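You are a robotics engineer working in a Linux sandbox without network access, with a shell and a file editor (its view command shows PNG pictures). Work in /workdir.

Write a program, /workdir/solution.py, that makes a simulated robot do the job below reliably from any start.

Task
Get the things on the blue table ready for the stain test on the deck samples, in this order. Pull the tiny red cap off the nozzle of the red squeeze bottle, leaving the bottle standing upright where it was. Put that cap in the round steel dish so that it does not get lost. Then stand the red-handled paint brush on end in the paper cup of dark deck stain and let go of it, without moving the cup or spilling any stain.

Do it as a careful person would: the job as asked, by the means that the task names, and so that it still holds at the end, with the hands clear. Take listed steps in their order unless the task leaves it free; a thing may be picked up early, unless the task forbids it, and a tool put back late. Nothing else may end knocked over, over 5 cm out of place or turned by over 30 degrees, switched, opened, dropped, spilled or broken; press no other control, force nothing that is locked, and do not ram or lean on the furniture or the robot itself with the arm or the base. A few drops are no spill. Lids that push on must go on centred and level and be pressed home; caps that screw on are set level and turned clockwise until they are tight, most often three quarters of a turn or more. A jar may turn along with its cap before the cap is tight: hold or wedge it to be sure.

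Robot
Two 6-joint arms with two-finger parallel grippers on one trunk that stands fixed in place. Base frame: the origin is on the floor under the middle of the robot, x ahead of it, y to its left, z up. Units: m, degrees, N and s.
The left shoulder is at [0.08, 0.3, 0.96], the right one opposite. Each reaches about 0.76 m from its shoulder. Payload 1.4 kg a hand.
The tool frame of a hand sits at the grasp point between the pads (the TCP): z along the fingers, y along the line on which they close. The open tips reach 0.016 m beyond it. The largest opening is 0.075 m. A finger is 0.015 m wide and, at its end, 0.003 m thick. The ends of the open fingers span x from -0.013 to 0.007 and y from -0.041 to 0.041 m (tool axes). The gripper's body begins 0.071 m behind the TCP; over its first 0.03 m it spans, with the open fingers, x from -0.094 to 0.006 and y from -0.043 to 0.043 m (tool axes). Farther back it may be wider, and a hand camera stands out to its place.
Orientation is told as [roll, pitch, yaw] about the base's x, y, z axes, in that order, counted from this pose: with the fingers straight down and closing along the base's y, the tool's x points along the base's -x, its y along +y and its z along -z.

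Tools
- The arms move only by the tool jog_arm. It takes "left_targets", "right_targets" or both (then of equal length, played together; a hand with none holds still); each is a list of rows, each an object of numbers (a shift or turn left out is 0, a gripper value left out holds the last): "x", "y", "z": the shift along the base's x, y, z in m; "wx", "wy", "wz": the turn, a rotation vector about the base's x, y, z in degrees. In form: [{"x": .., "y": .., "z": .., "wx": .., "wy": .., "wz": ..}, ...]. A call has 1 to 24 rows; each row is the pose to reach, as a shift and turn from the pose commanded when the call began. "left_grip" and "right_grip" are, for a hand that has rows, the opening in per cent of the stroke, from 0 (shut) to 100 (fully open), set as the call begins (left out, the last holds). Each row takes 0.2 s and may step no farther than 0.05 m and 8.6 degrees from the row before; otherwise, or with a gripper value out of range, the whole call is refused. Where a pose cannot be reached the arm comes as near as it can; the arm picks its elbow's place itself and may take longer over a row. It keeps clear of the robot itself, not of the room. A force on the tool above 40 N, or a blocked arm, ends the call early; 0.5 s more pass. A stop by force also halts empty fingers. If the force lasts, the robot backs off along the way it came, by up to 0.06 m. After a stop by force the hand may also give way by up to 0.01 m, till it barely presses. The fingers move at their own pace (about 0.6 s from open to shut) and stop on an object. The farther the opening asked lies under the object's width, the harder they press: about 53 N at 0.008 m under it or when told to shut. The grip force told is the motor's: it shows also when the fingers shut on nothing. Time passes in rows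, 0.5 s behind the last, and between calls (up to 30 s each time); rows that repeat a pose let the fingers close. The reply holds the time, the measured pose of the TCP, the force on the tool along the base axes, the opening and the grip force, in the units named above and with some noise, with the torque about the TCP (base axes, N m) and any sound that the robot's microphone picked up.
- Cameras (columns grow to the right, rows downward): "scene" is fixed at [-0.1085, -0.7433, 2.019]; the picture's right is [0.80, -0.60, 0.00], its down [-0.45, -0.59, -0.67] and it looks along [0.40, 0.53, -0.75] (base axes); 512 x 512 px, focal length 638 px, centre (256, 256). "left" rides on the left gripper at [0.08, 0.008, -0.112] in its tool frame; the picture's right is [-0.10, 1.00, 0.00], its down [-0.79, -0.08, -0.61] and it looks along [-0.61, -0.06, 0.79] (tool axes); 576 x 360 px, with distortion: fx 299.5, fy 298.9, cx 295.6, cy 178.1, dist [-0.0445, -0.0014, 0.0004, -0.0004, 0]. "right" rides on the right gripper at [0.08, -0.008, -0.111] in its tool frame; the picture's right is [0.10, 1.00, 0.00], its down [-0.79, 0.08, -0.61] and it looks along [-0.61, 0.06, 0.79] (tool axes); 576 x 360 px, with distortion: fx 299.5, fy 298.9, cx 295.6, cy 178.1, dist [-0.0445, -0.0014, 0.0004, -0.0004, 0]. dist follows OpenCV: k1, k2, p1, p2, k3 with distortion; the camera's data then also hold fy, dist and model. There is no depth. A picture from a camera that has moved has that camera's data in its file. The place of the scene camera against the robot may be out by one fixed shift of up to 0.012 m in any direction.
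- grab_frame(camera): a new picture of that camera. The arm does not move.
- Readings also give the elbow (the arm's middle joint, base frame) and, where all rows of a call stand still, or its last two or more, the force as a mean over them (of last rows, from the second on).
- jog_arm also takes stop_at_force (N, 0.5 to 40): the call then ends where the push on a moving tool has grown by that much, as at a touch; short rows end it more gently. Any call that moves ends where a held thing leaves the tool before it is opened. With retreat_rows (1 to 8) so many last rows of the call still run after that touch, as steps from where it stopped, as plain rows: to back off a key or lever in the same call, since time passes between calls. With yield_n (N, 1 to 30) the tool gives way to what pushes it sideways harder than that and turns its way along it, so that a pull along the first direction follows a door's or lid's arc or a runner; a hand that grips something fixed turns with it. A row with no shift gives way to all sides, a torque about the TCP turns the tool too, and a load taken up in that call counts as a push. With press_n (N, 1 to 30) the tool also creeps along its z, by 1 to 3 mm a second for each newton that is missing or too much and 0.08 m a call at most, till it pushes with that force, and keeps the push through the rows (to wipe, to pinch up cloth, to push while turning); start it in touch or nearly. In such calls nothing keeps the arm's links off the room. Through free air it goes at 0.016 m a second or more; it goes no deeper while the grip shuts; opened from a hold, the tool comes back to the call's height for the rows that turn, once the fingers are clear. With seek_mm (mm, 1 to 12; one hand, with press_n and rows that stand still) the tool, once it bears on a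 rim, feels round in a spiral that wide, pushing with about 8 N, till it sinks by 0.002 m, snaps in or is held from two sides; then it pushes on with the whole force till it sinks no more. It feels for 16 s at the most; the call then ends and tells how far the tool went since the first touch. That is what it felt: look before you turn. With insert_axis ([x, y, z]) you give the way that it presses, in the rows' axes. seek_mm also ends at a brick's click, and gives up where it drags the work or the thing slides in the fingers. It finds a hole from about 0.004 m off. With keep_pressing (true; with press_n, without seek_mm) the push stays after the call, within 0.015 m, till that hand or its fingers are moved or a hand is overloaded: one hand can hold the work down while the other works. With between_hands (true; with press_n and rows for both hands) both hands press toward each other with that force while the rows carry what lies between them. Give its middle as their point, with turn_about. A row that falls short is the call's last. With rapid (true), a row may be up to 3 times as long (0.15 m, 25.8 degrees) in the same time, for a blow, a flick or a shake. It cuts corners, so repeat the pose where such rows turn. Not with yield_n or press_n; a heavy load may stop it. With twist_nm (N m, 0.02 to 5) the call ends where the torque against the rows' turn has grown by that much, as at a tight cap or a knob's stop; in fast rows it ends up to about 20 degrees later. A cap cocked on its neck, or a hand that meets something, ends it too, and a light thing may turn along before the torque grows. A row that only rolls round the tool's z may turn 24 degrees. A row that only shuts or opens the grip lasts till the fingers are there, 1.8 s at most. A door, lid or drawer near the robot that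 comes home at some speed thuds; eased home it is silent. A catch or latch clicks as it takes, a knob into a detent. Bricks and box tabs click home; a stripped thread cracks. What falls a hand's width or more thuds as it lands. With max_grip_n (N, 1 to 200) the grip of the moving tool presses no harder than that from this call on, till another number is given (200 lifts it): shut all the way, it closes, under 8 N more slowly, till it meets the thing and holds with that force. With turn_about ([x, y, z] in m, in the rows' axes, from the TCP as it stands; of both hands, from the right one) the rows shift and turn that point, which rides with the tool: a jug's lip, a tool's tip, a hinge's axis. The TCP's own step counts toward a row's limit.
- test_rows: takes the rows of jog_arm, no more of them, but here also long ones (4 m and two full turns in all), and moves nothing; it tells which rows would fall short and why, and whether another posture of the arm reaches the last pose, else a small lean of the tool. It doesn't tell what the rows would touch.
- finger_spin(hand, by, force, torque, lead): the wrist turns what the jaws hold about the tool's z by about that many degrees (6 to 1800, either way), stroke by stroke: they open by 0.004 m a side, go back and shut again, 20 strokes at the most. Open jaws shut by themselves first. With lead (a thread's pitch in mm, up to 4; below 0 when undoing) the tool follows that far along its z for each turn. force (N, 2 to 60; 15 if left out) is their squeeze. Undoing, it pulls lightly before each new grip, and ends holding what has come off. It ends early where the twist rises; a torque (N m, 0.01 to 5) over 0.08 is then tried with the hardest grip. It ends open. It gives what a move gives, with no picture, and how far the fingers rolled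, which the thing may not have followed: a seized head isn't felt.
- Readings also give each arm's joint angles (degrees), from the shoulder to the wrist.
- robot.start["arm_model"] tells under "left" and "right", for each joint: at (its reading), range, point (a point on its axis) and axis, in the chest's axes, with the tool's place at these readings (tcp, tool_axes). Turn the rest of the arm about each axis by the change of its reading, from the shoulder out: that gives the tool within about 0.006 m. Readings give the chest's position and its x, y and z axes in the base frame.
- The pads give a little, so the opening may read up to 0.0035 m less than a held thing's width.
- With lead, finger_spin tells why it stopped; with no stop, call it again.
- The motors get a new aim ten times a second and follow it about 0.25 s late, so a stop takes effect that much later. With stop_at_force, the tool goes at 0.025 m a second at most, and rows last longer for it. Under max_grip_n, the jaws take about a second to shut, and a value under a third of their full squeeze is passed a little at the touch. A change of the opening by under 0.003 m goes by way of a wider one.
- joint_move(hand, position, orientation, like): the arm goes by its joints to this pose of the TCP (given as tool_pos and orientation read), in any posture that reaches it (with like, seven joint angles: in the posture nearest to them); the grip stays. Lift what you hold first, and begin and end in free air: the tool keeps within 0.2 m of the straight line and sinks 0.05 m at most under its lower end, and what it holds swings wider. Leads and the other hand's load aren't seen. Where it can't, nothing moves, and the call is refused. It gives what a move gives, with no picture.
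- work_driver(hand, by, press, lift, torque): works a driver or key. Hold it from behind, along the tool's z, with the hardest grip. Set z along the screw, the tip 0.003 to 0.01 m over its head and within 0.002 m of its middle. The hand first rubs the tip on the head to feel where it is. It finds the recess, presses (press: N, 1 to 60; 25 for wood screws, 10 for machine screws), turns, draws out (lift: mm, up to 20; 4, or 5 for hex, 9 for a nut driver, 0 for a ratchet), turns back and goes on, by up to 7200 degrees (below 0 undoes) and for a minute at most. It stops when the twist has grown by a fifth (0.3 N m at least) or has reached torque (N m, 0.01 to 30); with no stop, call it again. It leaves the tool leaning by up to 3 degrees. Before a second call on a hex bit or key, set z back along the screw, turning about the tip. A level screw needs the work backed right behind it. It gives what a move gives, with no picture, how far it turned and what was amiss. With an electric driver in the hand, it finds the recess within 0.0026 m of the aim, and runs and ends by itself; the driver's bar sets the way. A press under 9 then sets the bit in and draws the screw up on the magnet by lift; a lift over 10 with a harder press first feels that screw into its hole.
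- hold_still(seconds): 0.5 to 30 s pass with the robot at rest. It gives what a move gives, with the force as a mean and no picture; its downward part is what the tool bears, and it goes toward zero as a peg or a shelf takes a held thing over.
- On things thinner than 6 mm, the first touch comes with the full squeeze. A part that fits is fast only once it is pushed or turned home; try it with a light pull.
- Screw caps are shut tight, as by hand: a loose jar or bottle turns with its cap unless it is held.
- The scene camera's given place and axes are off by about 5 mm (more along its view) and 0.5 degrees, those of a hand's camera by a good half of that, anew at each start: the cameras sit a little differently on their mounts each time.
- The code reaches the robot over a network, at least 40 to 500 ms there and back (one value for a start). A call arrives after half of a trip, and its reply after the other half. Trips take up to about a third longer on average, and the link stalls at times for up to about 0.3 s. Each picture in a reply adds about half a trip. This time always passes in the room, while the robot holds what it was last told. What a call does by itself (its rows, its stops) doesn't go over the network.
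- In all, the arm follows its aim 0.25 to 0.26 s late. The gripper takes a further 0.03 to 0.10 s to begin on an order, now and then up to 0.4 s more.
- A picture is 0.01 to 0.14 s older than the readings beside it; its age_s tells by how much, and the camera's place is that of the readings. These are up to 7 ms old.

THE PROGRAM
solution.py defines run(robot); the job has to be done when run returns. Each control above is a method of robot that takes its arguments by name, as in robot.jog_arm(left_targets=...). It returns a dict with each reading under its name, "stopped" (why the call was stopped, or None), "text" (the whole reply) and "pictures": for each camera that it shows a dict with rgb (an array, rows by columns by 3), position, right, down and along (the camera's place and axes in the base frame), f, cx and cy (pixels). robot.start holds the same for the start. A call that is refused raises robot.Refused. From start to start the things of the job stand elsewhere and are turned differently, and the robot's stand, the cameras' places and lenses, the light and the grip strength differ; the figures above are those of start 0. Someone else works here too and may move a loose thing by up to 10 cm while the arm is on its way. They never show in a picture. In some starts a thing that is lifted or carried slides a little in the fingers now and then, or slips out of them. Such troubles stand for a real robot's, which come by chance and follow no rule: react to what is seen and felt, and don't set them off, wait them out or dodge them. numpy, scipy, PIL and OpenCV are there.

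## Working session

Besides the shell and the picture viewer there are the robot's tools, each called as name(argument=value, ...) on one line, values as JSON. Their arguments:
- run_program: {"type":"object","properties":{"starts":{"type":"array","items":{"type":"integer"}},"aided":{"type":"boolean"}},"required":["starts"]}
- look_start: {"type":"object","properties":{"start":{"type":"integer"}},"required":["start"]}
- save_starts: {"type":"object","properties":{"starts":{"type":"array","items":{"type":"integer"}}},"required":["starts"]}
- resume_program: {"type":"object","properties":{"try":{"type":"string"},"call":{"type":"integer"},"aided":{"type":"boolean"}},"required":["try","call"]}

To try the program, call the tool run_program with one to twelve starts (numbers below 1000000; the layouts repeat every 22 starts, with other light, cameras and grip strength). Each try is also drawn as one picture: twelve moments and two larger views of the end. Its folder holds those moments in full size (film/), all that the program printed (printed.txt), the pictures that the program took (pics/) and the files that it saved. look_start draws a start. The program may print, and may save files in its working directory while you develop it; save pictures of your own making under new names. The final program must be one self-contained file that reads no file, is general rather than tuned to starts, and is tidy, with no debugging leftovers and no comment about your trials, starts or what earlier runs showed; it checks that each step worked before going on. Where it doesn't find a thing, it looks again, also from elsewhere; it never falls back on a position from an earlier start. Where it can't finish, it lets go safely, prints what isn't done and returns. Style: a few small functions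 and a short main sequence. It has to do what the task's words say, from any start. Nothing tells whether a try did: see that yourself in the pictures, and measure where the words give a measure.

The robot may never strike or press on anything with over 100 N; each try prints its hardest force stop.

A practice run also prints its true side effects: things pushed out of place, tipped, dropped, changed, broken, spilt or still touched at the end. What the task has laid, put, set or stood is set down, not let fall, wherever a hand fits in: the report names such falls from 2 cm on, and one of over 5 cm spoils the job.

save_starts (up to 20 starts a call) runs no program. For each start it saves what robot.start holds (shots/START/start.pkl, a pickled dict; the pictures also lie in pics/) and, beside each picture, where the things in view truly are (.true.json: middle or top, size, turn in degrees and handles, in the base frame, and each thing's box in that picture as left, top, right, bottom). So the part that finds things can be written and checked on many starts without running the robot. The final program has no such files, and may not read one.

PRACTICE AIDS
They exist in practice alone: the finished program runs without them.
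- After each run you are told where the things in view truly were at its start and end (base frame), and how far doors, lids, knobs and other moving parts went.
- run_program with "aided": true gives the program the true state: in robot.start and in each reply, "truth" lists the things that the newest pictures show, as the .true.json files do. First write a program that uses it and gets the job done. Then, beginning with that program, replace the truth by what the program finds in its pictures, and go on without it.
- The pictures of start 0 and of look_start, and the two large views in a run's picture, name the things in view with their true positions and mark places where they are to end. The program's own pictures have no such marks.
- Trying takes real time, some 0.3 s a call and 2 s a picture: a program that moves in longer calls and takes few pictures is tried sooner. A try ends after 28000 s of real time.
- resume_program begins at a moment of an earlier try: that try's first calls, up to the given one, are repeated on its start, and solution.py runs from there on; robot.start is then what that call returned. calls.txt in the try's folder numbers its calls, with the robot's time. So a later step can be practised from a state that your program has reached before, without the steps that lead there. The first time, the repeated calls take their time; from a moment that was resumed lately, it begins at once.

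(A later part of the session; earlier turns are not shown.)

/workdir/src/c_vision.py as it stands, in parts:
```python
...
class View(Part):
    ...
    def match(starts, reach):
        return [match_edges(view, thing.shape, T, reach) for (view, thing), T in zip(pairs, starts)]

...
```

```bash
cd /workdir && cat > dev/shares.py <<'E'
import glob,re,sys,collections,ast,numpy as np
S=collections.defaultdict(list)
for pat in sys.argv[1:]:
  for d in sorted(glob.glob(pat)):
    for l in open(d+'/trace.txt'):
        m=re.match(r"(\d+) (\S*) (\[.*?\]) (\[\[.*?\]\]) d",l)
        if m and m[2]!='survey':
            sh=np.array(ast.literal_eval(m[4])); ctx=m[2].replace('watch/watch','watch').split('/'); name=ast.literal_eval(m[3])[0]
            v=sh.min() if name=='finger' else sh[:2].max() if len(sh)==3 else sh[0,0]
            key='refresh' if 'refresh' in ctx and ctx[-1]=='locate' else '/'.join(ctx[-3:])
            S[key,name].append((round(float(v),2),d.split('/')[-1].replace('start','')+':'+m[1]))
for k,v in sorted(S.items()):
    v.sort(); print(k,len(v),'med',v[len(v)//2][0],' '.join(f'{a}@{b}' for a,b in v[:7]))
E
python3 dev/shares.py 'runs/021_*' 'runs/03[3678]_*'
```

```text
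('dip_brush/locate/find', 'brush') 1 med 0.75 0.75@033_88:159
('dip_brush/watch/locate', 'cup') 202 med 0.82 0.61@033_88:137 0.61@033_88:81 0.62@021_70:126 0.62@021_77:118 0.63@033_88:177 0.64@033_81:136 0.64@033_88:98
('fetch_brush/require/find', 'brush') 4 med 0.93 0.54@021_67:73 0.92@021_74:146 0.93@038_71:126 0.99@021_67:73
('pick_brush/watch/locate', 'brush') 60 med 0.97 0.04@021_70:70 0.13@021_77:66 0.16@021_78:66 0.17@021_66:99 0.23@021_67:81 0.86@021_77:77 0.89@021_69:67
('pull_cap/watch/locate', 'bottle') 257 med 0.95 0.61@033_84:91 0.65@021_72:47 0.66@036_90:52 0.68@033_90:49 0.68@038_66:47 0.69@036_88:48 0.7@033_84:173
('put_cap_in_dish/watch/locate', 'dish') 66 med 0.99 0.92@038_77:82 0.93@021_77:50 0.95@033_85:53 0.96@021_77:57 0.96@033_87:62 0.97@021_66:82 0.97@021_67:50
('reach_down/watch/locate', 'brush') 122 med 0.97 0.01@038_76:82 0.04@038_68:108 0.84@036_84:66 0.84@038_77:98 0.85@036_84:69 0.89@033_86:69 0.91@033_85:65
('refresh', 'bottle') 238 med 1.0 0.41@038_66:146 0.43@038_66:131 0.74@033_90:50 0.74@033_90:62 0.74@033_90:79 0.74@036_90:53 0.74@036_90:65
('refresh', 'brush') 175 med 0.92 0.53@021_67:20 0.53@021_67:58 0.53@033_86:80 0.53@037_67:20 0.54@021_67:47 0.54@037_67:46 0.54@037_67:53
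('refresh', 'cup') 238 med 1.0 0.43@037_71:84 0.43@038_71:141 0.48@021_71:120 0.66@021_68:113 0.74@033_88:153 0.76@033_88:116 0.82@033_86:110
('refresh', 'dish') 238 med 1.0 0.24@037_67:84 0.29@021_74:187 0.3@036_74:98 0.33@038_66:146 0.34@038_66:131 0.41@036_80:103 0.42@033_80:149
('refresh/locate/find', 'brush') 7 med 0.54 0.53@033_86:80 0.53@037_67:20 0.54@021_67:20 0.54@021_67:47 0.54@021_67:58 0.54@037_67:46 0.54@037_67:53
('refresh/locate/find', 'dish') 4 med 0.48 0.41@036_80:103 0.42@033_80:149 0.48@021_67:100 0.52@021_72:77
('stand_brush/dip_brush/locate', 'brush') 171 med 0.78 0.5@033_88:159 0.55@033_88:159 0.57@033_88:165 0.59@033_88:82 0.61@033_88:145 0.62@033_88:108 0.63@036_81:111
('survey/find', 'bottle') 41 med 1.0 0.75@033_90:20 0.75@036_90:19 0.86@033_80:19 0.86@036_80:19 0.95@021_76:19 0.95@038_76:19 0.97@033_82:19
('survey/find', 'brush') 43 med 0.92 0.53@037_67:19 0.54@021_67:19 0.7@021_72:19 0.81@021_70:19 0.82@037_70:19 0.87@021_66:19 0.87@037_66:19
('survey/find', 'cup') 41 med 1.0 0.85@021_69:19 0.85@033_80:19 0.85@037_69:19 0.88@036_80:19 0.98@033_87:19 0.99@033_85:19 1.0@021_66:19
('survey/find', 'dish') 41 med 0.99 0.75@033_80:19 0.75@036_80:19 0.8@033_85:19 0.82@033_84:19 0.82@036_84:19 0.85@021_69:19 0.85@037_69:19
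('survey/look_around/calibrate', 'finger') 87 med 0.75 0.51@021_73:8 0.51@033_90:5 0.53@021_73:5 0.54@036_88:5 0.54@036_88:8 0.55@021_68:5 0.55@021_78:13
('tug/nozzle_height/nozzle_height', 'bottle') 39 med 0.95 0.71@038_77:37 0.75@037_68:37 0.77@038_68:36 0.78@038_68:40 0.82@036_90:40 0.82@038_77:39 0.83@037_68:40
('turn_brush/require/find', 'brush') 2 med 0.95 0.53@033_86:95 0.95@033_86:95
('watch/locate/find', 'brush') 7 med 1.0 0.9@038_76:82 0.96@021_78:66 1.0@021_66:99 1.0@021_67:81 1.0@021_70:70 1.0@021_77:66 1.0@038_68:108
```

```bash
cd /workdir; ls; ls src dev; wc -l src/*.py; cat dev/build.sh
```

```text
__pycache__
dev
pics
runs
shots
solution.py
src
start0
dev:
band.py
build.sh
cam.py
debug.py
dip.py
e1.py
e10.py
e11.py
e2.py
e3.py
e4.py
e5.py
e6.py
e7.py
e8.py
e9.py
ed.py
exp_lib.py
hook_drop.py
kin.py
load.py
ls.py
m0.jpg
m1.jpg
m2.jpg
m3.jpg
m4.jpg
mk.sh
play.py
s.jpg
s.png
shares.py
sheet.py
steps.py
sum.py
t1.py
t10.py
t11.py
t12.py
t13.py
t14.py
t15.py
t16.py
t2.py
t3.py
t4.py
t5.py
t6.py
t7.py
t8.py
t9.py
tmove.py
tplan.py

src:
a_geom.py
b_shapes.py
c_vision.py
d_robot.py
e_bench.py
f_plans.py
g_steps.py
   70 src/a_geom.py
   65 src/b_shapes.py
  242 src/c_vision.py
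  218 src/d_robot.py
  167 src/e_bench.py
  140 src/f_plans.py
  269 src/g_steps.py
 1171 total
cd /workdir; cat src/*.py > solution.py; [ "$1" = final ] || cat dev/debug.py >> solution.py; python3 -m py_compile solution.py; wc -l solution.py
```

```bash
cd /workdir; cat src/a_geom.py src/b_shapes.py src/c_vision.py
```

```text
"""Uncap the squeeze bottle, put the cap in the dish, stand the brush in the cup of stain.

The arms' readings are off by several degrees, so every grasp and every placement is steered by
fitting the outlines of the known things to the camera pictures. Poses are 4x4 matrices.
"""
import itertools

import cv2
import numpy as np
from numpy.linalg import inv, norm
from scipy.optimize import least_squares

TABLE = 0.9
X, Y, Z = np.eye(3)
DEG = np.pi / 180


class Trouble(Exception):
    """A step did not go as planned."""


# ---------------------------------------------------------------- geometry

def turn(vector):
    return cv2.Rodrigues(np.asarray(vector, float))[0]


def turn_vector(R):
    return cv2.Rodrigues(np.ascontiguousarray(R))[0].ravel()


def pose(p=(0, 0, 0), R=np.eye(3)):
    T = np.eye(4)
    T[:3, :3], T[:3, 3] = R, p
    return T


def apply(T, points):
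    return np.asarray(points) @ T[:3, :3].T + T[:3, 3]


def nudge(T, shift=(0, 0, 0), rotation=(0, 0, 0), about=None):
    """T turned about a point (its own origin by default) and shifted, both in base axes."""
    about = T[:3, 3] if about is None else about
    R = turn(rotation)
    return pose(about + R @ (T[:3, 3] - about) + shift, R @ T[:3, :3])


def difference(T, start):
    """The shift and the rotation (base axes) that lead from the pose start to T."""
    return T[:3, 3] - start[:3, 3], turn_vector(T[:3, :3] @ start[:3, :3].T)


def unit(v):
    return v / np.maximum(norm(v, axis=-1, keepdims=True), 1e-9)


def place(T):
    return T[:3, 3]


def heading(v):
    return np.arctan2(v[1], v[0])


def aim(yaw, pitch):
    """Tool axes with the fingers raised from straight down by pitch, toward the heading yaw."""
    return turn(yaw * Z) @ turn(-pitch * Y) @ np.diag([-1.0, 1, -1])


# ---------------------------------------------------------------- the things

class Shape:
    """Rings of points stacked along z (m), the colour of each stretch, and a ring where the colour changes."""

    def __init__(self, rings, colours, seam=None):
        fine, self.colours = [rings[0]], []
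        for low, high, colour in zip(rings, rings[1:], colours):
            steps = int(abs(high[0, 2] - low[0, 2]) / 0.008) + 1
            fine += list(np.linspace(low, high, steps + 1)[1:])
            self.colours += [colour] * steps
        self.rings = np.array(fine)
        self.middle = self.rings.mean((0, 1))
        self.radius, self.height = self.rings[..., 1].max(), self.rings[..., 2].max()
        self.seam = seam and self.colours.index(seam)


def oval_shape(rows, squareness=2, seam=None):
    """Rows of z, half width (y) and half thickness (x) in mm, and the colour from there on."""
    angle = np.arange(40) * np.pi / 20
    c, s = (np.sign(v) * np.abs(v) ** (2 / squareness) for v in (np.cos(angle), np.sin(angle)))
    rings = [np.stack([thick * c, wide * s, z + 0 * c], -1) / 1000 for z, wide, thick, _ in rows]
    return Shape(rings, [row[3] for row in rows], seam)


def round_shape(profile, colour):
    return oval_shape([(z, r, r, colour) for z, r in profile])


def finger_shape(side):
    sections = [(16, 5.8, -7, 2.8), (-15.4, 9, -28.9, 5.7), (-45, 9, -47.8, 18)]
    rings = [np.array([[low, 0, z], [high, 0, z], [low, side * thick, z], [high, side * 2.8, z]]) / 1000
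             for z, low, high, thick in sections]
    return Shape(rings, ["dull"] * 2)


FINGERS = {side: finger_shape(side) for side in (-1, 1)}
BOTTLE_PROFILE = [(0, 24.5), (4, 28.5), (162, 28.5), (165.6, 28.1), (171, 23.8), (174, 20), (174.1, 21.5),
                  (188.5, 21.3), (189.5, 20.7), (189.6, 7.2), (213.1, 2.4)]
CAP_PROFILE = [(0, 4.3), (1.9, 4.3), (2, 4), (11.4, 3.2)]
NOZZLE_TIP = BOTTLE_PROFILE[-1][0] / 1000
BOTTLE = round_shape(BOTTLE_PROFILE, "red")
CAPPED_BOTTLE = round_shape(BOTTLE_PROFILE + [(213.2 + z, r) for z, r in CAP_PROFILE], "red")
CAP = round_shape(CAP_PROFILE, "red")
DISH = round_shape([(39.6, 75), (41.6, 75)], "warm")
CUP = round_shape([(0, 30.5), (107.5, 43.3), (108.5, 45.2), (111.5, 45.2)], "warm")
HEAD_PROFILE = [(0, 25, 5, "dark"), (5, 26.5, 7.5, "dark"), (58, 26, 9, "warm")]
HANDLE_PROFILE = [(z, wide, thick, "red") for z, wide, thick in [
    (92.6, 25.9, 8), (93, 23, 6.6), (105, 21.3, 6), (112, 19, 6), (124, 13.4, 5.8), (132, 10.6, 5.4), (142, 9.5, 5.3),
    (154, 10.7, 5.4), (180, 14.6, 6.1), (192, 15, 6), (207, 13.5, 5.8), (214, 11.6, 5.4), (219, 7.2, 4.1),
    (222, 1.4, 1.7)]]
BRUSH = oval_shape(HEAD_PROFILE + HANDLE_PROFILE, 3, seam="red")
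HANDLE = oval_shape(HANDLE_PROFILE, 3)


def standing(xy):
    return pose([xy[0], xy[1], TABLE])


def lying(xy, yaw):
    """Pose of the brush flat on the table, its middle at xy and its bristles toward yaw."""
    R = turn(yaw * Z) @ turn(-90 * DEG * Y)
    return pose(np.array([xy[0], xy[1], TABLE + 0.008]) - 0.111 * R[:, 2], R)


# ---------------------------------------------------------------- seeing

def ramp(values, low, high):
    return np.clip((values - low) / (high - low), 0, 1)


class Part:
    """Something whose pose has an error for the fits to find; spread is how large that may be."""

    def __init__(self, spread):
        self.error, self.spread = np.zeros(6), np.array(spread, float)

    def corrected(self, T):
        return nudge(T, self.error[:3], self.error[3:])


class View(Part):
    """An undistorted picture with its colour maps, taken by an eye (the scene camera or an arm)."""

    def __init__(self, picture, eye=None):
        super().__init__([0.0007] * 3 + [0.1 * DEG] * 3)
        self.eye = eye
        self.T = pose(picture["position"], np.array([picture[k] for k in ("right", "down", "along")]).T)
        self.f = np.array([picture["f"], picture.get("fy", picture["f"])])
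        self.centre = np.array([picture["cx"], picture["cy"]])
        self.rgb = np.asarray(picture["rgb"], np.float32)
        if "dist" in picture:
            K = np.array([[self.f[0], 0, self.centre[0]], [0, self.f[1], self.centre[1]], [0, 0, 1]])
            self.rgb = cv2.undistort(self.rgb, K, np.array(picture["dist"], float))
        self.size = np.array(self.rgb.shape[1::-1])
        self.clear = np.pad(np.ones(self.size[::-1] - 6, np.uint8), 3)
        smooth = cv2.GaussianBlur(self.rgb, (0, 0), 0.6)
        self.tone = np.sqrt(smooth / 255)
        r, g, b = smooth.transpose(2, 0, 1)
        red = ramp((r - g - np.abs(g - b)) / (r + 20), 0.1, 0.4)
        warm = ramp((r - b) / (r + b + 20), -0.25, 0) * (1 - red)
        self.maps = {"red": red, "warm": warm, "dark": warm * (1 - ramp(r, 110, 190)),
                     "dull": 1 - ramp(np.abs(r - b), 25, 70)}

    def camera(self):
        return self.corrected(self.eye.camera(self))

    def project(self, points):
        """Pixels of points given in the camera's frame."""
        return points[..., :2] / np.maximum(points[..., 2:], 0.01) * self.f + self.centre

    def hide(self, points):
        """Leave out the part of the picture that these points (camera frame) enclose."""
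        hull = cv2.convexHull(np.rint(self.project(points)).astype(np.int32))
        cv2.fillConvexPoly(self.clear, hull, 0)

    def shows(self, pixels):
        at = np.clip(np.rint(pixels), 0, self.size - 1).astype(int)
        return self.clear[at[..., 1], at[..., 0]] > 0

    def sample(self, colours, pixels):
        """For each row of pixels, how much they look like that row's colour."""
        values = np.zeros(pixels.shape[:-1])
        for colour in set(colours):
            rows = colours == colour
            values[rows] = lookup(self.maps[colour], pixels[rows])
        return values

    def edge(self, colours, inner, outer):
        """How much these pairs of pixels look like the inside and outside of a thing of that colour."""
        step = norm(lookup(self.tone, inner) - lookup(self.tone, outer), axis=-1)
        return self.sample(colours, inner) * (1 - 0.6 * self.sample(colours, outer)) * step / (step + 0.08) * 1.3


def lookup(image, pixels):
    if not pixels.size:
        return np.zeros(pixels.shape[:-1] + image.shape[2:])
    return cv2.remap(image, pixels.astype(np.float32), None, cv2.INTER_LINEAR, borderMode=cv2.BORDER_REPLICATE)


def outline(view, shape, T):
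    """Edge points (own frame), their outward normals, lengths and colours for a shape at T (camera frame)."""
    seen = apply(T, shape.rings)
    pixels = np.clip(view.project(seen), -3000, 3000).astype(np.float32)
    covered = np.zeros((1024, 1024), np.uint8)
    origin = np.maximum(pixels.min((0, 1)), -100) - 4
    zoom = 1000 / max((np.minimum(pixels.max((0, 1)), view.size + 100) - origin).max() + 4, 100)
    starts, ends, colours = [], [], []
    for i, colour in enumerate(shape.colours):
        if seen[i:i + 2, :, 2].min() > 0.03:
            flat = pixels[i:i + 2].reshape(-1, 2)
            hull = cv2.convexHull(flat, returnPoints=False).ravel()
            cv2.fillConvexPoly(covered, np.rint((flat[hull] - origin) * zoom).astype(np.int32), 1)
            corners = shape.rings[i:i + 2].reshape(-1, 3)[hull]
            starts += list(corners)
            ends += list(np.roll(corners, -1, 0))
            colours += [colour] * len(hull)
    count = len(starts)
    if shape.seam:
        ring = seen[shape.seam]
        facing = (unit(ring - ring.mean(0)) * unit(ring)).sum(1) < -0.1
        corners = shape.rings[shape.seam]
        starts += list(np.roll(corners, -1, 0)[facing])
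        ends += list(corners[facing])
        colours += [shape.colours[shape.seam]] * facing.sum()
    starts, ends = np.reshape(starts, (-1, 3)), np.reshape(ends, (-1, 3))
    points = (starts + ends) / 2
    along = view.project(apply(T, ends)) - view.project(apply(T, starts))
    normals = unit(along[:, ::-1] * [1, -1])
    at = np.clip(np.rint((view.project(apply(T, points)) - origin) * zoom + 2 * normals), 0, 1023).astype(int)
    keep = (covered[at[:, 1], at[:, 0]] == 0) | (np.arange(len(points)) >= count)
    return points[keep], normals[keep], norm(along, axis=1)[keep], np.array(colours)[keep]


def enough(lengths):
    """The length of outline (pixels) that has to be in view to tell a thing by."""
    return max(min(0.7 * lengths.sum(), 300), 1)


def match_edges(view, shape, T, reach):
    """Where the picture has the shape's edges: points, normals, found pixels, weights, share found."""
    points, normals, lengths, colours = outline(view, shape, T)
    pixels, needed = view.project(apply(T, points)), enough(lengths)
    keep = view.shows(pixels + 4 * normals) & view.shows(pixels - 4 * normals)
    points, normals, lengths, colours, pixels = (a[keep] for a in (points, normals, lengths, colours, pixels))
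    steps = np.arange(-reach - 2, reach + 2.1, 0.5)
    lines = pixels[:, None] + steps[:, None] * normals[:, None]
    drop = view.edge(colours, lines[:, :-8], lines[:, 8:])
    best = (drop * (1 - 0.4 * (steps[4:-4] / reach) ** 2)).argmax(1)
    rows = np.arange(len(points))
    window = best[:, None] + np.arange(9)
    rgb = lookup(view.rgb, lines[rows[:, None], window])
    slope = np.maximum((np.diff(rgb, axis=1) * (rgb[:, -1:] - rgb[:, :1])).sum(-1), 0) ** 2 + 1e-6
    offset = (slope * (steps[window[:, 1:]] - 0.25)).sum(1) / slope.sum(1)
    strength = ramp(drop[rows, best], 0.2, 0.5)
    share = (strength * lengths * (np.abs(offset) < 1.6)).sum() / max(lengths.sum(), needed)
    return points, normals, pixels + offset[:, None] * normals, np.sqrt(strength * np.minimum(lengths, 12) / 4), share


def scan(view, shape, T, shifts):
    """How well the shape's outline fits the picture at T moved by each of the shifts (camera frame)."""
    points, normals, lengths, colours = outline(view, shape, T)
    near = (np.abs(view.project(apply(T, points)) - view.size / 2) < view.size / 2 + 30).all(1)
    needed, lengths = enough(lengths), lengths * near
    if lengths.sum() < 20:
        return np.zeros(len(shifts))
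    picks = np.searchsorted(np.cumsum(lengths), (np.arange(70) + 0.5) / 70 * lengths.sum())
    seen = apply(T, points[picks])[:, None] + shifts
    pixels = view.project(seen)
    margin = normals[picks, None] * np.clip(0.004 * view.f[0] / np.maximum(seen[..., 2:], 0.01), 2, 10)
    visible = view.shows(pixels)
    edges = view.edge(colours[picks], pixels - margin, pixels + margin)
    return (edges * visible).sum(0) / np.maximum(visible.sum(0), 70 * needed / lengths.sum())


def search(view, shape, poses, spots):
    """The best of the poses, moved to the best of the spots, and its score."""
    to_camera = inv(view.camera())
    picks = np.linspace(0, len(shape.colours) - 1, 8).astype(int)
    best = 0, None
    for T in poses:
        axis = apply(T, shape.rings[picks].mean(1))
        pixels = view.project(apply(to_camera, axis[:, None] + spots))
        visible = view.shows(pixels)
        match = (view.sample(np.array(shape.colours)[picks], pixels) * visible).sum(0)
        likely = spots[match > 0.55 * np.maximum(visible.sum(0), 1)]
        tiles = np.floor(likely[:, :2] / 0.06) @ [1, 100]
        for tile in set(tiles):
            group = likely[tiles == tile]
            middle = group.mean(0)
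            scores = scan(view, shape, to_camera @ nudge(T, middle), (group - middle) @ to_camera[:3, :3].T)
            if scores.max() > best[0]:
                best = scores.max(), nudge(T, group[scores.argmax()])
    return best


def red_specks(view, height):
    """Places at that height where the view shows something as red and as small as the cap.

    Each comes with the share of its surroundings that is bare table.
    """
    count, labels, stats, centres = cv2.connectedComponentsWithStats((view.maps["red"] > 0.4) * view.clear)
    camera, angles = view.camera(), np.arange(0, 360, 15) * DEG
    circle = np.c_[np.cos(angles), np.sin(angles)]
    specks = []
    for i in range(1, count):
        ray = camera[:3, :3] @ np.r_[(centres[i] - view.centre) / view.f, 1]
        depth = (height - camera[2, 3]) / min(ray[2], -1e-6)
        if stats[i, 4] > 5 and 30e-6 < stats[i, 4] * depth ** 2 / view.f.prod() / norm(ray) < 220e-6:
            r, g, b = view.rgb[labels == i].T
            around = lookup(view.rgb, centres[i] + 0.016 / depth * view.f * circle[None])[0]
            if ((r - np.maximum(g, b)) / (r + 10)).max() > 0.48:
                specks.append((place(camera) + depth * ray, (around[:, 2] > 1.2 * around[:, 0]).mean()))
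    return specks


def grid(*spans):
    """All combinations of the values from -half to half in the given steps, one (half, step) an axis."""
    axes = [np.arange(-round(half / step), round(half / step) + 1) * step for half, step in spans]
    return np.array(list(itertools.product(*axes)))


def align(view, things, slack):
    """The things' poses in the camera's frame, swung together by up to slack pixels to suit the picture."""
    swings = grid((slack, 2), (slack, 2), (0, 1)) / view.f[0]
    poses = [inv(view.camera()) @ thing.pose() for thing in things]
    scores = sum(scan(view, thing.shape, T, np.cross(swings, apply(T, thing.shape.middle))) ** 2
                 for thing, T in zip(things, poses))
    swing = swings[(scores * (1 - 0.2 * (norm(swings, axis=1) * view.f[0] / slack) ** 2)).argmax()]
    return [pose(R=turn(swing)) @ T for T in poses]


def fit(views, things, parts, slack=12):
    """Change the errors of the parts, each within about its spread, till the things' outlines suit the views.

    Returns, for each view and thing, the share of the outline that the picture bears out.
    """
    before = np.array([part.error for part in parts])
    spread = np.array([part.spread for part in parts], float)
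    pairs = list(itertools.product(views, things))

    def poses():
        return [A @ B for A, B in itertools.product([inv(v.camera()) for v in views], [t.pose() for t in things])]

    def match(starts, reach):
        return [match_edges(view, thing.shape, T, reach) for (view, thing), T in zip(pairs, starts)]

    def misfit(x, matches, scale):
        change = np.zeros(spread.shape)
        change[spread > 0] = x
        for part, error in zip(parts, before + change * spread):
            part.error = error
        rows = [x]
        for (view, _), T, (points, normals, found, weights, _) in zip(pairs, poses(), matches):
            miss = ((view.project(apply(T, points)) - found) * normals).sum(1)
            rows.append(weights * np.sign(miss) * scale * np.sqrt(np.log1p((miss / scale) ** 2)))
        return np.concatenate(rows)

    x = np.zeros((spread > 0).sum())
    starts = [T for view in views for T in align(view, things, slack)]
    for reach in (8, 6, 4, 3, 2):
        x = least_squares(misfit, x, args=(match(starts, reach), reach / 3), method="lm", max_nfev=8 * len(x)).x
        misfit(x, [], 1)
        starts = poses()
    return np.reshape([m[4] for m in match(starts, 2)], (len(views), len(things)))
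```

```bash
cd /workdir; cat src/d_robot.py src/e_bench.py
```

```text
# ---------------------------------------------------------------- the robot

JOINTS = [0, 1, 3, 4, 5, 6]  # the third reading belongs to no joint
OPEN, HALF_OPEN = 0.075, 0.055
FINGER_COVER = [(0, 0.008, 0.008), (-0.008, -0.015, 0.018), (-0.02, -0.05, 0.03)]
FINGER_SPHERES = 2 * len(FINGER_COVER)
HAND_COVER = [(-0.044, 0, -0.11, 0.055), (-0.044, 0, -0.165, 0.05), (0.08, 0, -0.112, 0.026), (0.04, 0, -0.125, 0.02)]


class Thing(Part):
    """A shape at a pose, given in the base frame or, while an arm holds it, in that arm's tool frame."""

    def __init__(self, name, shape, T=None, holder=None):
        super().__init__([0] * 6)
        self.name, self.shape = name, shape
        self.put(T, holder)

    def put(self, T, holder=None):
        """Set the pose (base frame, or None if it is not known) and the arm that holds the thing."""
        self.T, self.holder, self.error = inv(holder.tool()) @ T if holder else T, holder, np.zeros(6)
        on_table = [0.01, 0.01, 0, 0, 0, 0.1 * (self.shape is BRUSH)]
        self.spread = [0.004] * 3 + [0.03, 0.1, 0.03] if holder else on_table

    def local(self):
        return self.corrected(self.T)

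    def pose(self):
        return self.holder.tool() @ self.local() if self.holder else self.local()

    def middle(self):
        return apply(self.pose(), self.shape.middle)


class SceneCamera(Part):
    def __init__(self, robot):
        super().__init__([0.007] * 3 + [0.5 * DEG] * 3)
        self.robot = robot

    def camera(self, view):
        return self.corrected(view.T)

    def look(self):
        return View(self.robot.grab_frame(camera="scene")["pictures"]["scene"], self)


class Arm(Part):
    """An arm with its camera. Its error is that of the joint readings; postures are true joint angles."""

    def __init__(self, robot, side):
        super().__init__([2 * DEG] * 6)
        self.robot, self.side, self.load, self.heard = robot, side, None, ""
        model, chest = robot.start["arm_model"][side], np.array(robot.start["chest position"])
        self.rest, self.limits = (np.array(model[key])[JOINTS] * DEG for key in ("at", "range"))
        self.pivots, self.axes = np.array(model["point"])[JOINTS] + chest, unit(np.array(model["axis"])[JOINTS])
        self.rest_tool = pose(model["tcp"] + chest, turn(turn_vector(np.array(model["tool_axes"], float).T)))
        self.read(robot.start)
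        self.command = self.fk(self.angles)
        self.lens = inv(self.command) @ View(robot.start["pictures"][side]).T
        self.mount, self.calibrated = Part([0.003] * 3 + [0.3 * DEG] * 3), False

    def frames(self, q):
        T, frames = np.eye(4), []
        for pivot, axis, angle in zip(self.pivots, self.axes, q - self.rest):
            R = turn(axis * angle)
            T = T @ pose(pivot - R @ pivot, R)
            frames.append(T)
        return np.array(frames)

    def fk(self, q):
        return self.frames(q)[-1] @ self.rest_tool

    def joints(self, frames):
        """The joints' pivots and axes in the base frame."""
        pivots, axes = (np.einsum("nij,nj->ni", frames[:, :3, :3], v) for v in (self.pivots, self.axes))
        return pivots + frames[:, :3, 3], axes

    def step(self, q, T, damping):
        """A damped change of the posture q that brings the tool nearer to T, and how far off it is."""
        frames = self.frames(q)
        now, (pivots, axes) = frames[-1] @ self.rest_tool, self.joints(frames)
        miss = np.concatenate(difference(T, now)) * [1, 1, 1, 0.2, 0.2, 0.2]
        J = np.r_[np.cross(axes, place(now) - pivots).T, 0.2 * axes.T]
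        return J.T @ np.linalg.solve(J @ J.T + damping ** 2 * np.eye(6), miss), norm(miss)

    def ik(self, T, q=None, margin=0.0, within=0.0):
        """The posture near q that puts the tool at T, or within that of it, that far from the joints' stops."""
        if q is None:
            q = np.array([self.swing(place(T)), 20 * DEG, 80 * DEG, 30 * DEG, 90 * DEG, 0])
        for _ in range(30):
            step, miss = self.step(q, T, 0.03 if within else 0.0055)
            if miss < 5e-5:
                return q
            q = np.clip(q + step * min(1, 0.5 / np.abs(step).max()), *(self.limits + [margin, -margin]).T)
        return q if miss < within else None

    def slack(self, q):
        """How much farther the arm could stretch from posture q."""
        shoulder, elbow, wrist = self.joints(self.frames(q))[0][1:4]
        return norm(elbow - shoulder) + norm(wrist - elbow) - norm(wrist - shoulder)

    def bearing(self, point):
        return heading(point - self.pivots[0])

    def swing(self, point):
        """The angle of the first joint that points the arm at a point."""
        return self.bearing(point) * self.axes[0, 2]

    def read(self, reply):
        roll, pitch, yaw = np.array(reply[self.side + "_orientation"]) * DEG
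        T = pose(reply[self.side + "_tool_pos"], turn(yaw * Z) @ turn(pitch * Y) @ turn(roll * X) @ aim(0, 0))
        rough = np.array(reply[self.side + "_joint angles"])[JOINTS] * DEG
        fine = self.ik(T, rough, -1)
        self.angles, self.width = rough if fine is None else fine, float(reply[self.side + "_grip_width"])

    def posture(self):
        return self.angles + self.error

    def tool(self):
        return self.fk(self.posture())

    def camera(self, view):
        return self.fk(view.angles + self.error) @ self.mount.corrected(self.lens)

    def fingers(self):
        return [Thing("finger", FINGERS[side], self.tool() @ pose(side * self.width / 2 * Y), self) for side in FINGERS]

    def look(self, hide_fingers=True):
        view = View(self.robot.grab_frame(camera=self.side)["pictures"][self.side], self)
        angles = self.ik(view.T @ inv(self.lens), self.angles, -1)
        view.angles = self.angles = self.angles if angles is None else angles
        view.clear[275:] = 0
        for finger in self.fingers() * hide_fingers:
            view.hide(apply(inv(self.mount.corrected(self.lens)) @ finger.T, finger.shape.rings.reshape(-1, 3)))
        return view

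    def calibrate(self):
        """Find how the camera sits on the hand from the fingers; this needs a light ground behind them."""
        if not self.calibrated:
            view, fingers = self.look(hide_fingers=False), self.fingers()
            self.mount.error = np.zeros(6)
            self.calibrated = fit([view], fingers, [self.mount], 24).min() > 0.55

    def spheres(self, q=None, at_work=False):
        """Spheres (x, y, z, radius) that cover the fingers, the hand, its load and the forearm in posture q."""
        frames = self.frames(self.posture() if q is None else q)
        tool, (pivots, _) = frames[-1] @ self.rest_tool, self.joints(frames)
        width = HALF_OPEN if at_work else self.width
        hand = [(x, side * width / 2, z, r) for side in (-1, 1) for x, z, r in FINGER_COVER] + HAND_COVER
        if self.load and self.load.shape is BRUSH and not at_work:
            head = grid((0, 1), (0.016, 0.016), (0.04, 0.04)) + 0.052 * Z
            hand += [(*point, 0.012) for point in apply(self.load.local(), head)]
        hand = np.array(hand)
        return np.r_[np.c_[apply(tool, hand[:, :3]), hand[:, 3]], np.c_[np.linspace(*pivots[2:4], 5), [0.045] * 5]]

    def jog(self, poses, **options):
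        """Send the tool through poses (as the readings give them) from where it reads to be."""
        base = self.fk(self.angles)
        for first in range(0, len(poses), 24):
            batch = poses[first:first + 24]
            steps = [np.concatenate(difference(T, base)) / [1, 1, 1, DEG, DEG, DEG] for T in batch]
            rows = [dict(zip(("x", "y", "z", "wx", "wy", "wz"), step.tolist())) for step in steps]
            reply = self.robot.jog_arm(**{self.side + "_targets": rows}, **options)
            self.read(reply)
            base, self.heard = batch[-1], self.heard + (reply.get("heard") or "")
            ordered = nudge(self.command, steps[-1][:3], DEG * steps[-1][3:])
            self.command = self.fk(self.angles) if reply["stopped"] else ordered
            if self.load and (self.width < 0.004 or "left the tool" in (reply["stopped"] or "")):
                lost, self.load = self.load, None
                lost.put(None)
                raise Trouble(f"the {lost.name} slipped out of the fingers")
            if reply["stopped"]:
                raise Trouble(f"the {self.side} arm was stopped: {reply['stopped']}")

    def follow(self, postures, pace=0.04):
        """Go through the postures by the joints, by about pace metres a row."""
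        poses = []
        for a, b in zip([self.posture()] + postures, postures):
            fine = [self.fk(q - self.error) for q in np.linspace(a, b, 9)]
            length = 8 * max(max(norm(shift), 0.3 * norm(swing)) for shift, swing in map(difference, fine[1:], fine))
            poses += [self.fk(q - self.error) for q in np.linspace(a, b, int(length / pace) + 2)[1:]]
        self.jog(poses)

    def move(self, T, pace=0.015, within=None):
        """Go straight to T and, if a tolerance is given, settle there."""
        now, postures = self.tool(), [self.posture()]
        shift, rotation = difference(T, now)
        if not within or norm(shift) > 0.006:
            for share in np.linspace(0, 1, int(norm(shift) / 0.04) + 2)[1:]:
                postures.append(self.ik(nudge(now, share * shift, share * rotation), postures[-1], -3 * DEG, 0.008))
                if postures[-1] is None:
                    raise Trouble(f"the {self.side} arm does not reach")
            self.follow(postures[1:], pace)
        if within:
            self.settle(T, within)

    def settle(self, T, within, urge=0.02):
        """The joints stop short on their friction: urge them on, but not so far as to lean on anything."""
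        urged = np.zeros(3)
        for _ in range(8):
            goal = self.posture() + self.step(self.posture(), T, 0.1)[0]
            shift = place(self.fk(goal)) - place(self.tool())
            if norm(shift) < within or norm(urged) > urge:
                return
            urged += shift
            self.follow([goal], 0.01)

    def relax(self):
        """Bring the command back to the tool if it has run ahead, so that the arm neither presses nor pulls."""
        now = self.fk(self.angles)
        shift, rotation = difference(now, self.command)
        if norm(shift) > 0.01:
            self.jog([nudge(now, share * shift, share * rotation) for share in np.linspace(0, 1, 7)[1:]])

    def grip(self, width, force=200):
        rows = [self.fk(self.angles)] * (4 if force == 200 else 8)
        self.jog(rows, max_grip_n=force, **{self.side + "_grip": 100 * width / OPEN})


# ---------------------------------------------------------------- the bench

SEEN = 0.55  # the share of an outline that shows a thing to be there
SPOTS = grid((0.33, 0.006), (0.55, 0.006), (0, 1)) + [0.58, -0.08, 0]
UP, PARK = np.array([[0, -25, 80, 70, 90, 0], [-40, -40, 90, 60, 90, 0]]) * DEG
LOOKOUTS = np.array([[30, -10, 76, 84, 90, 0], [5, -25, 88, 82, 90, 0], [45, -25, 88, 82, 90, 0]]) * DEG
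MARGIN = 6 * DEG
DISH_FLOOR = 0.017


def raised(q, angle):
    """The posture with the whole arm swung up about the shoulder."""
    return q - [0, angle, 0, 0, 0, 0]


class Bench:
    """The things on the table, the eyes that find them and the arms that move among them."""

    def __init__(self, robot):
        self.robot, self.scene, self.arms = robot, SceneCamera(robot), [Arm(robot, "left"), Arm(robot, "right")]
        self.bottle, self.dish = Thing("bottle", CAPPED_BOTTLE), Thing("dish", DISH)
        self.cup, self.brush, self.cap = Thing("cup", CUP), Thing("brush", BRUSH), Thing("cap", CAP)
        self.things = [self.bottle, self.dish, self.cup, self.brush]

    def other(self, arm):
        return self.arms[arm is self.arms[0]]

    def dish_floor(self):
        return apply(self.dish.pose(), DISH_FLOOR * Z)

    def in_dish(self, point):
        return bool(norm((point - self.dish_floor())[:2]) < 0.065)

    def known(self):
        return [thing for thing in self.things if thing.T is not None and not thing.holder]

    def find(self, thing, views, within=np.inf):
        """Search the views for a thing, within a distance of its last place. Returns whether it was found."""
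        poses, spots = [standing((0, 0))], SPOTS
        if thing.holder:
            tool, T = thing.holder.tool(), thing.pose()
            poses = [nudge(T, rotation=swing * DEG * tool[:3, 1], about=place(tool)) for swing in range(-60, 61, 3)]
            spots = grid((0.008, 0.004), (0.008, 0.004), (0.03, 0.005))
        elif thing is self.brush:
            poses = [lying((0, 0), yaw * DEG) for yaw in range(0, 360, 10)]
        if thing.T is not None and not thing.holder:
            spots = SPOTS[norm((SPOTS - thing.middle())[:, :2], axis=1) < within]
        for view in views:
            score, T = search(view, thing.shape, poses, spots)
            if score > (0.45 if thing in (self.dish, self.brush) else 0.72):
                trial = Thing(thing.name, thing.shape, T, thing.holder)
                if fit([view], [trial], [trial], 4) > SEEN:
                    thing.put(trial.pose(), thing.holder)
                    return True
        return False

    def locate(self, thing, views, arm=None):
        """Fit a thing and an arm's error to new views, searching them if need be. Returns whether they show it."""
        if thing is self.cap:
            return self.spot_cap(views[0])
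        parts = [thing, arm] if arm else [thing]
        for search_again in (True, False):
            before = [part.error for part in parts]
            shares = fit(views, [thing], parts).ravel()
            if (shares[:2].max() if thing.holder else shares[0]) > SEEN:
                return True
            for part, error in zip(parts, before):
                part.error = error
            if not (search_again and self.find(thing, views, 0.13)):
                return False

    def spot_cap(self, view):
        """Place the fallen cap at the nearest red speck that the view shows. Returns whether there is one."""
        was = place(self.cap.pose())
        spots = [spot for spot, _ in red_specks(view, was[2]) if norm(spot - was) < 0.024]
        if spots:
            self.cap.put(pose(min(spots, key=lambda spot: norm(spot - was))))
        return bool(spots)

    def watch(self, thing, arm, arm_moved=True):
        """Measure a thing with an arm's camera and the scene camera; it has to be about where it was."""
        was, views = thing.middle(), [arm.look(), self.scene.look()]
        if not self.locate(thing, views, arm if arm_moved else None):
            raise Trouble(f"the {thing.name} is not where the {arm.side} hand looks for it")
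        if norm(thing.middle() - was) > 0.025:
            raise Trouble(f"the {thing.name} has been moved")
        return views

    def refresh(self):
        """Notice things that have been moved; returns those that the scene camera does not show."""
        views = [self.scene.look()]
        return [thing for thing in self.known() if not self.locate(thing, views)]

    def look_around(self):
        """Views of the table from the scene camera and from the free hands."""
        views = [self.scene.look()]
        for arm in self.arms:
            if not arm.load:
                for q in LOOKOUTS:
                    self.travel(arm, q)
                    arm.calibrate()
                    views.append(arm.look())
                self.travel(arm, PARK)
        return views

    def survey(self):
        """Find the things, and with them the errors of the arms and the cameras."""
        for arm in self.arms:
            arm.follow([UP, PARK])
        views = self.look_around()
        for thing in self.things:
            self.find(thing, views[:1])
        fit(views, self.known(), [self.scene, *self.arms, *self.known(), *views[1:]], 36)
        for arm in self.arms:
            arm.spread = [0.4 * DEG] * 6
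        for thing in self.things:
            if thing.T is None:
                self.find(thing, views[1:])

    def require(self, thing):
        """Make sure that a thing's place is known, looking from the hands if the scene camera does not show it."""
        if thing in self.refresh() or thing.T is None:
            if not self.find(thing, self.look_around()):
                raise Trouble(f"the {thing.name} was not found")

    def gaps(self, centres, radii, ignore=()):
        """The room between each sphere and the things that stand on the table."""
        gaps = np.ones(len(centres))
        for thing in (self.bottle, self.dish, self.cup):
            if thing not in ignore and thing.T is not None:
                away = centres - place(thing.pose())
                out, over = norm(away[:, :2], axis=1) - thing.shape.radius, away[:, 2] - thing.shape.height
                gaps = np.minimum(gaps, np.hypot(np.maximum(out, 0), np.maximum(over, 0)) - radii)
        return gaps

    def room(self, arm, postures, ignore=(), at_work=False):
        """The least room that the arm has to the things, the other arm and the table in these postures.

        At work, the fingers are half open and may touch the table and the load is left out.
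        """
        if any(q is None for q in postures):
            return -1
        spheres, others = np.array([arm.spheres(q, at_work) for q in postures]), self.other(arm).spheres()
        above = (spheres[..., 2] - spheres[..., 3] - TABLE)[:, FINGER_SPHERES * at_work:]
        spheres = spheres.reshape(-1, 4)
        between = norm(spheres[:, None, :3] - others[:, :3], axis=-1) - spheres[:, 3:] - others[:, 3]
        return min(self.gaps(spheres[:, :3], spheres[:, 3], ignore).min(), between.min() - 0.02, above.min())

    def travel(self, arm, goal, pace=0.04):
        """Go to a posture by the lowest route that keeps clear of everything."""
        if goal is None:
            raise Trouble(f"the {arm.side} arm does not reach")
        start = arm.posture()
        wanted = min(0.04, self.room(arm, [start, goal]) - 0.004)
        routes = []
        for first, last in sorted(itertools.product(np.arange(0, 60, 12) * DEG, repeat=2), key=sum):
            route = [raised(start, first), raised(goal, last), goal]
            way = np.concatenate([np.linspace(a, b, 14) for a, b in zip([start] + route, route)])
            routes.append((self.room(arm, way), route))
            if routes[-1][0] > wanted:
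                break
        room, route = max(routes, key=lambda option: option[0])
        if room < min(0.005, wanted):
            raise Trouble(f"the {arm.side} arm has no clear way")
        arm.follow(route, pace)
```

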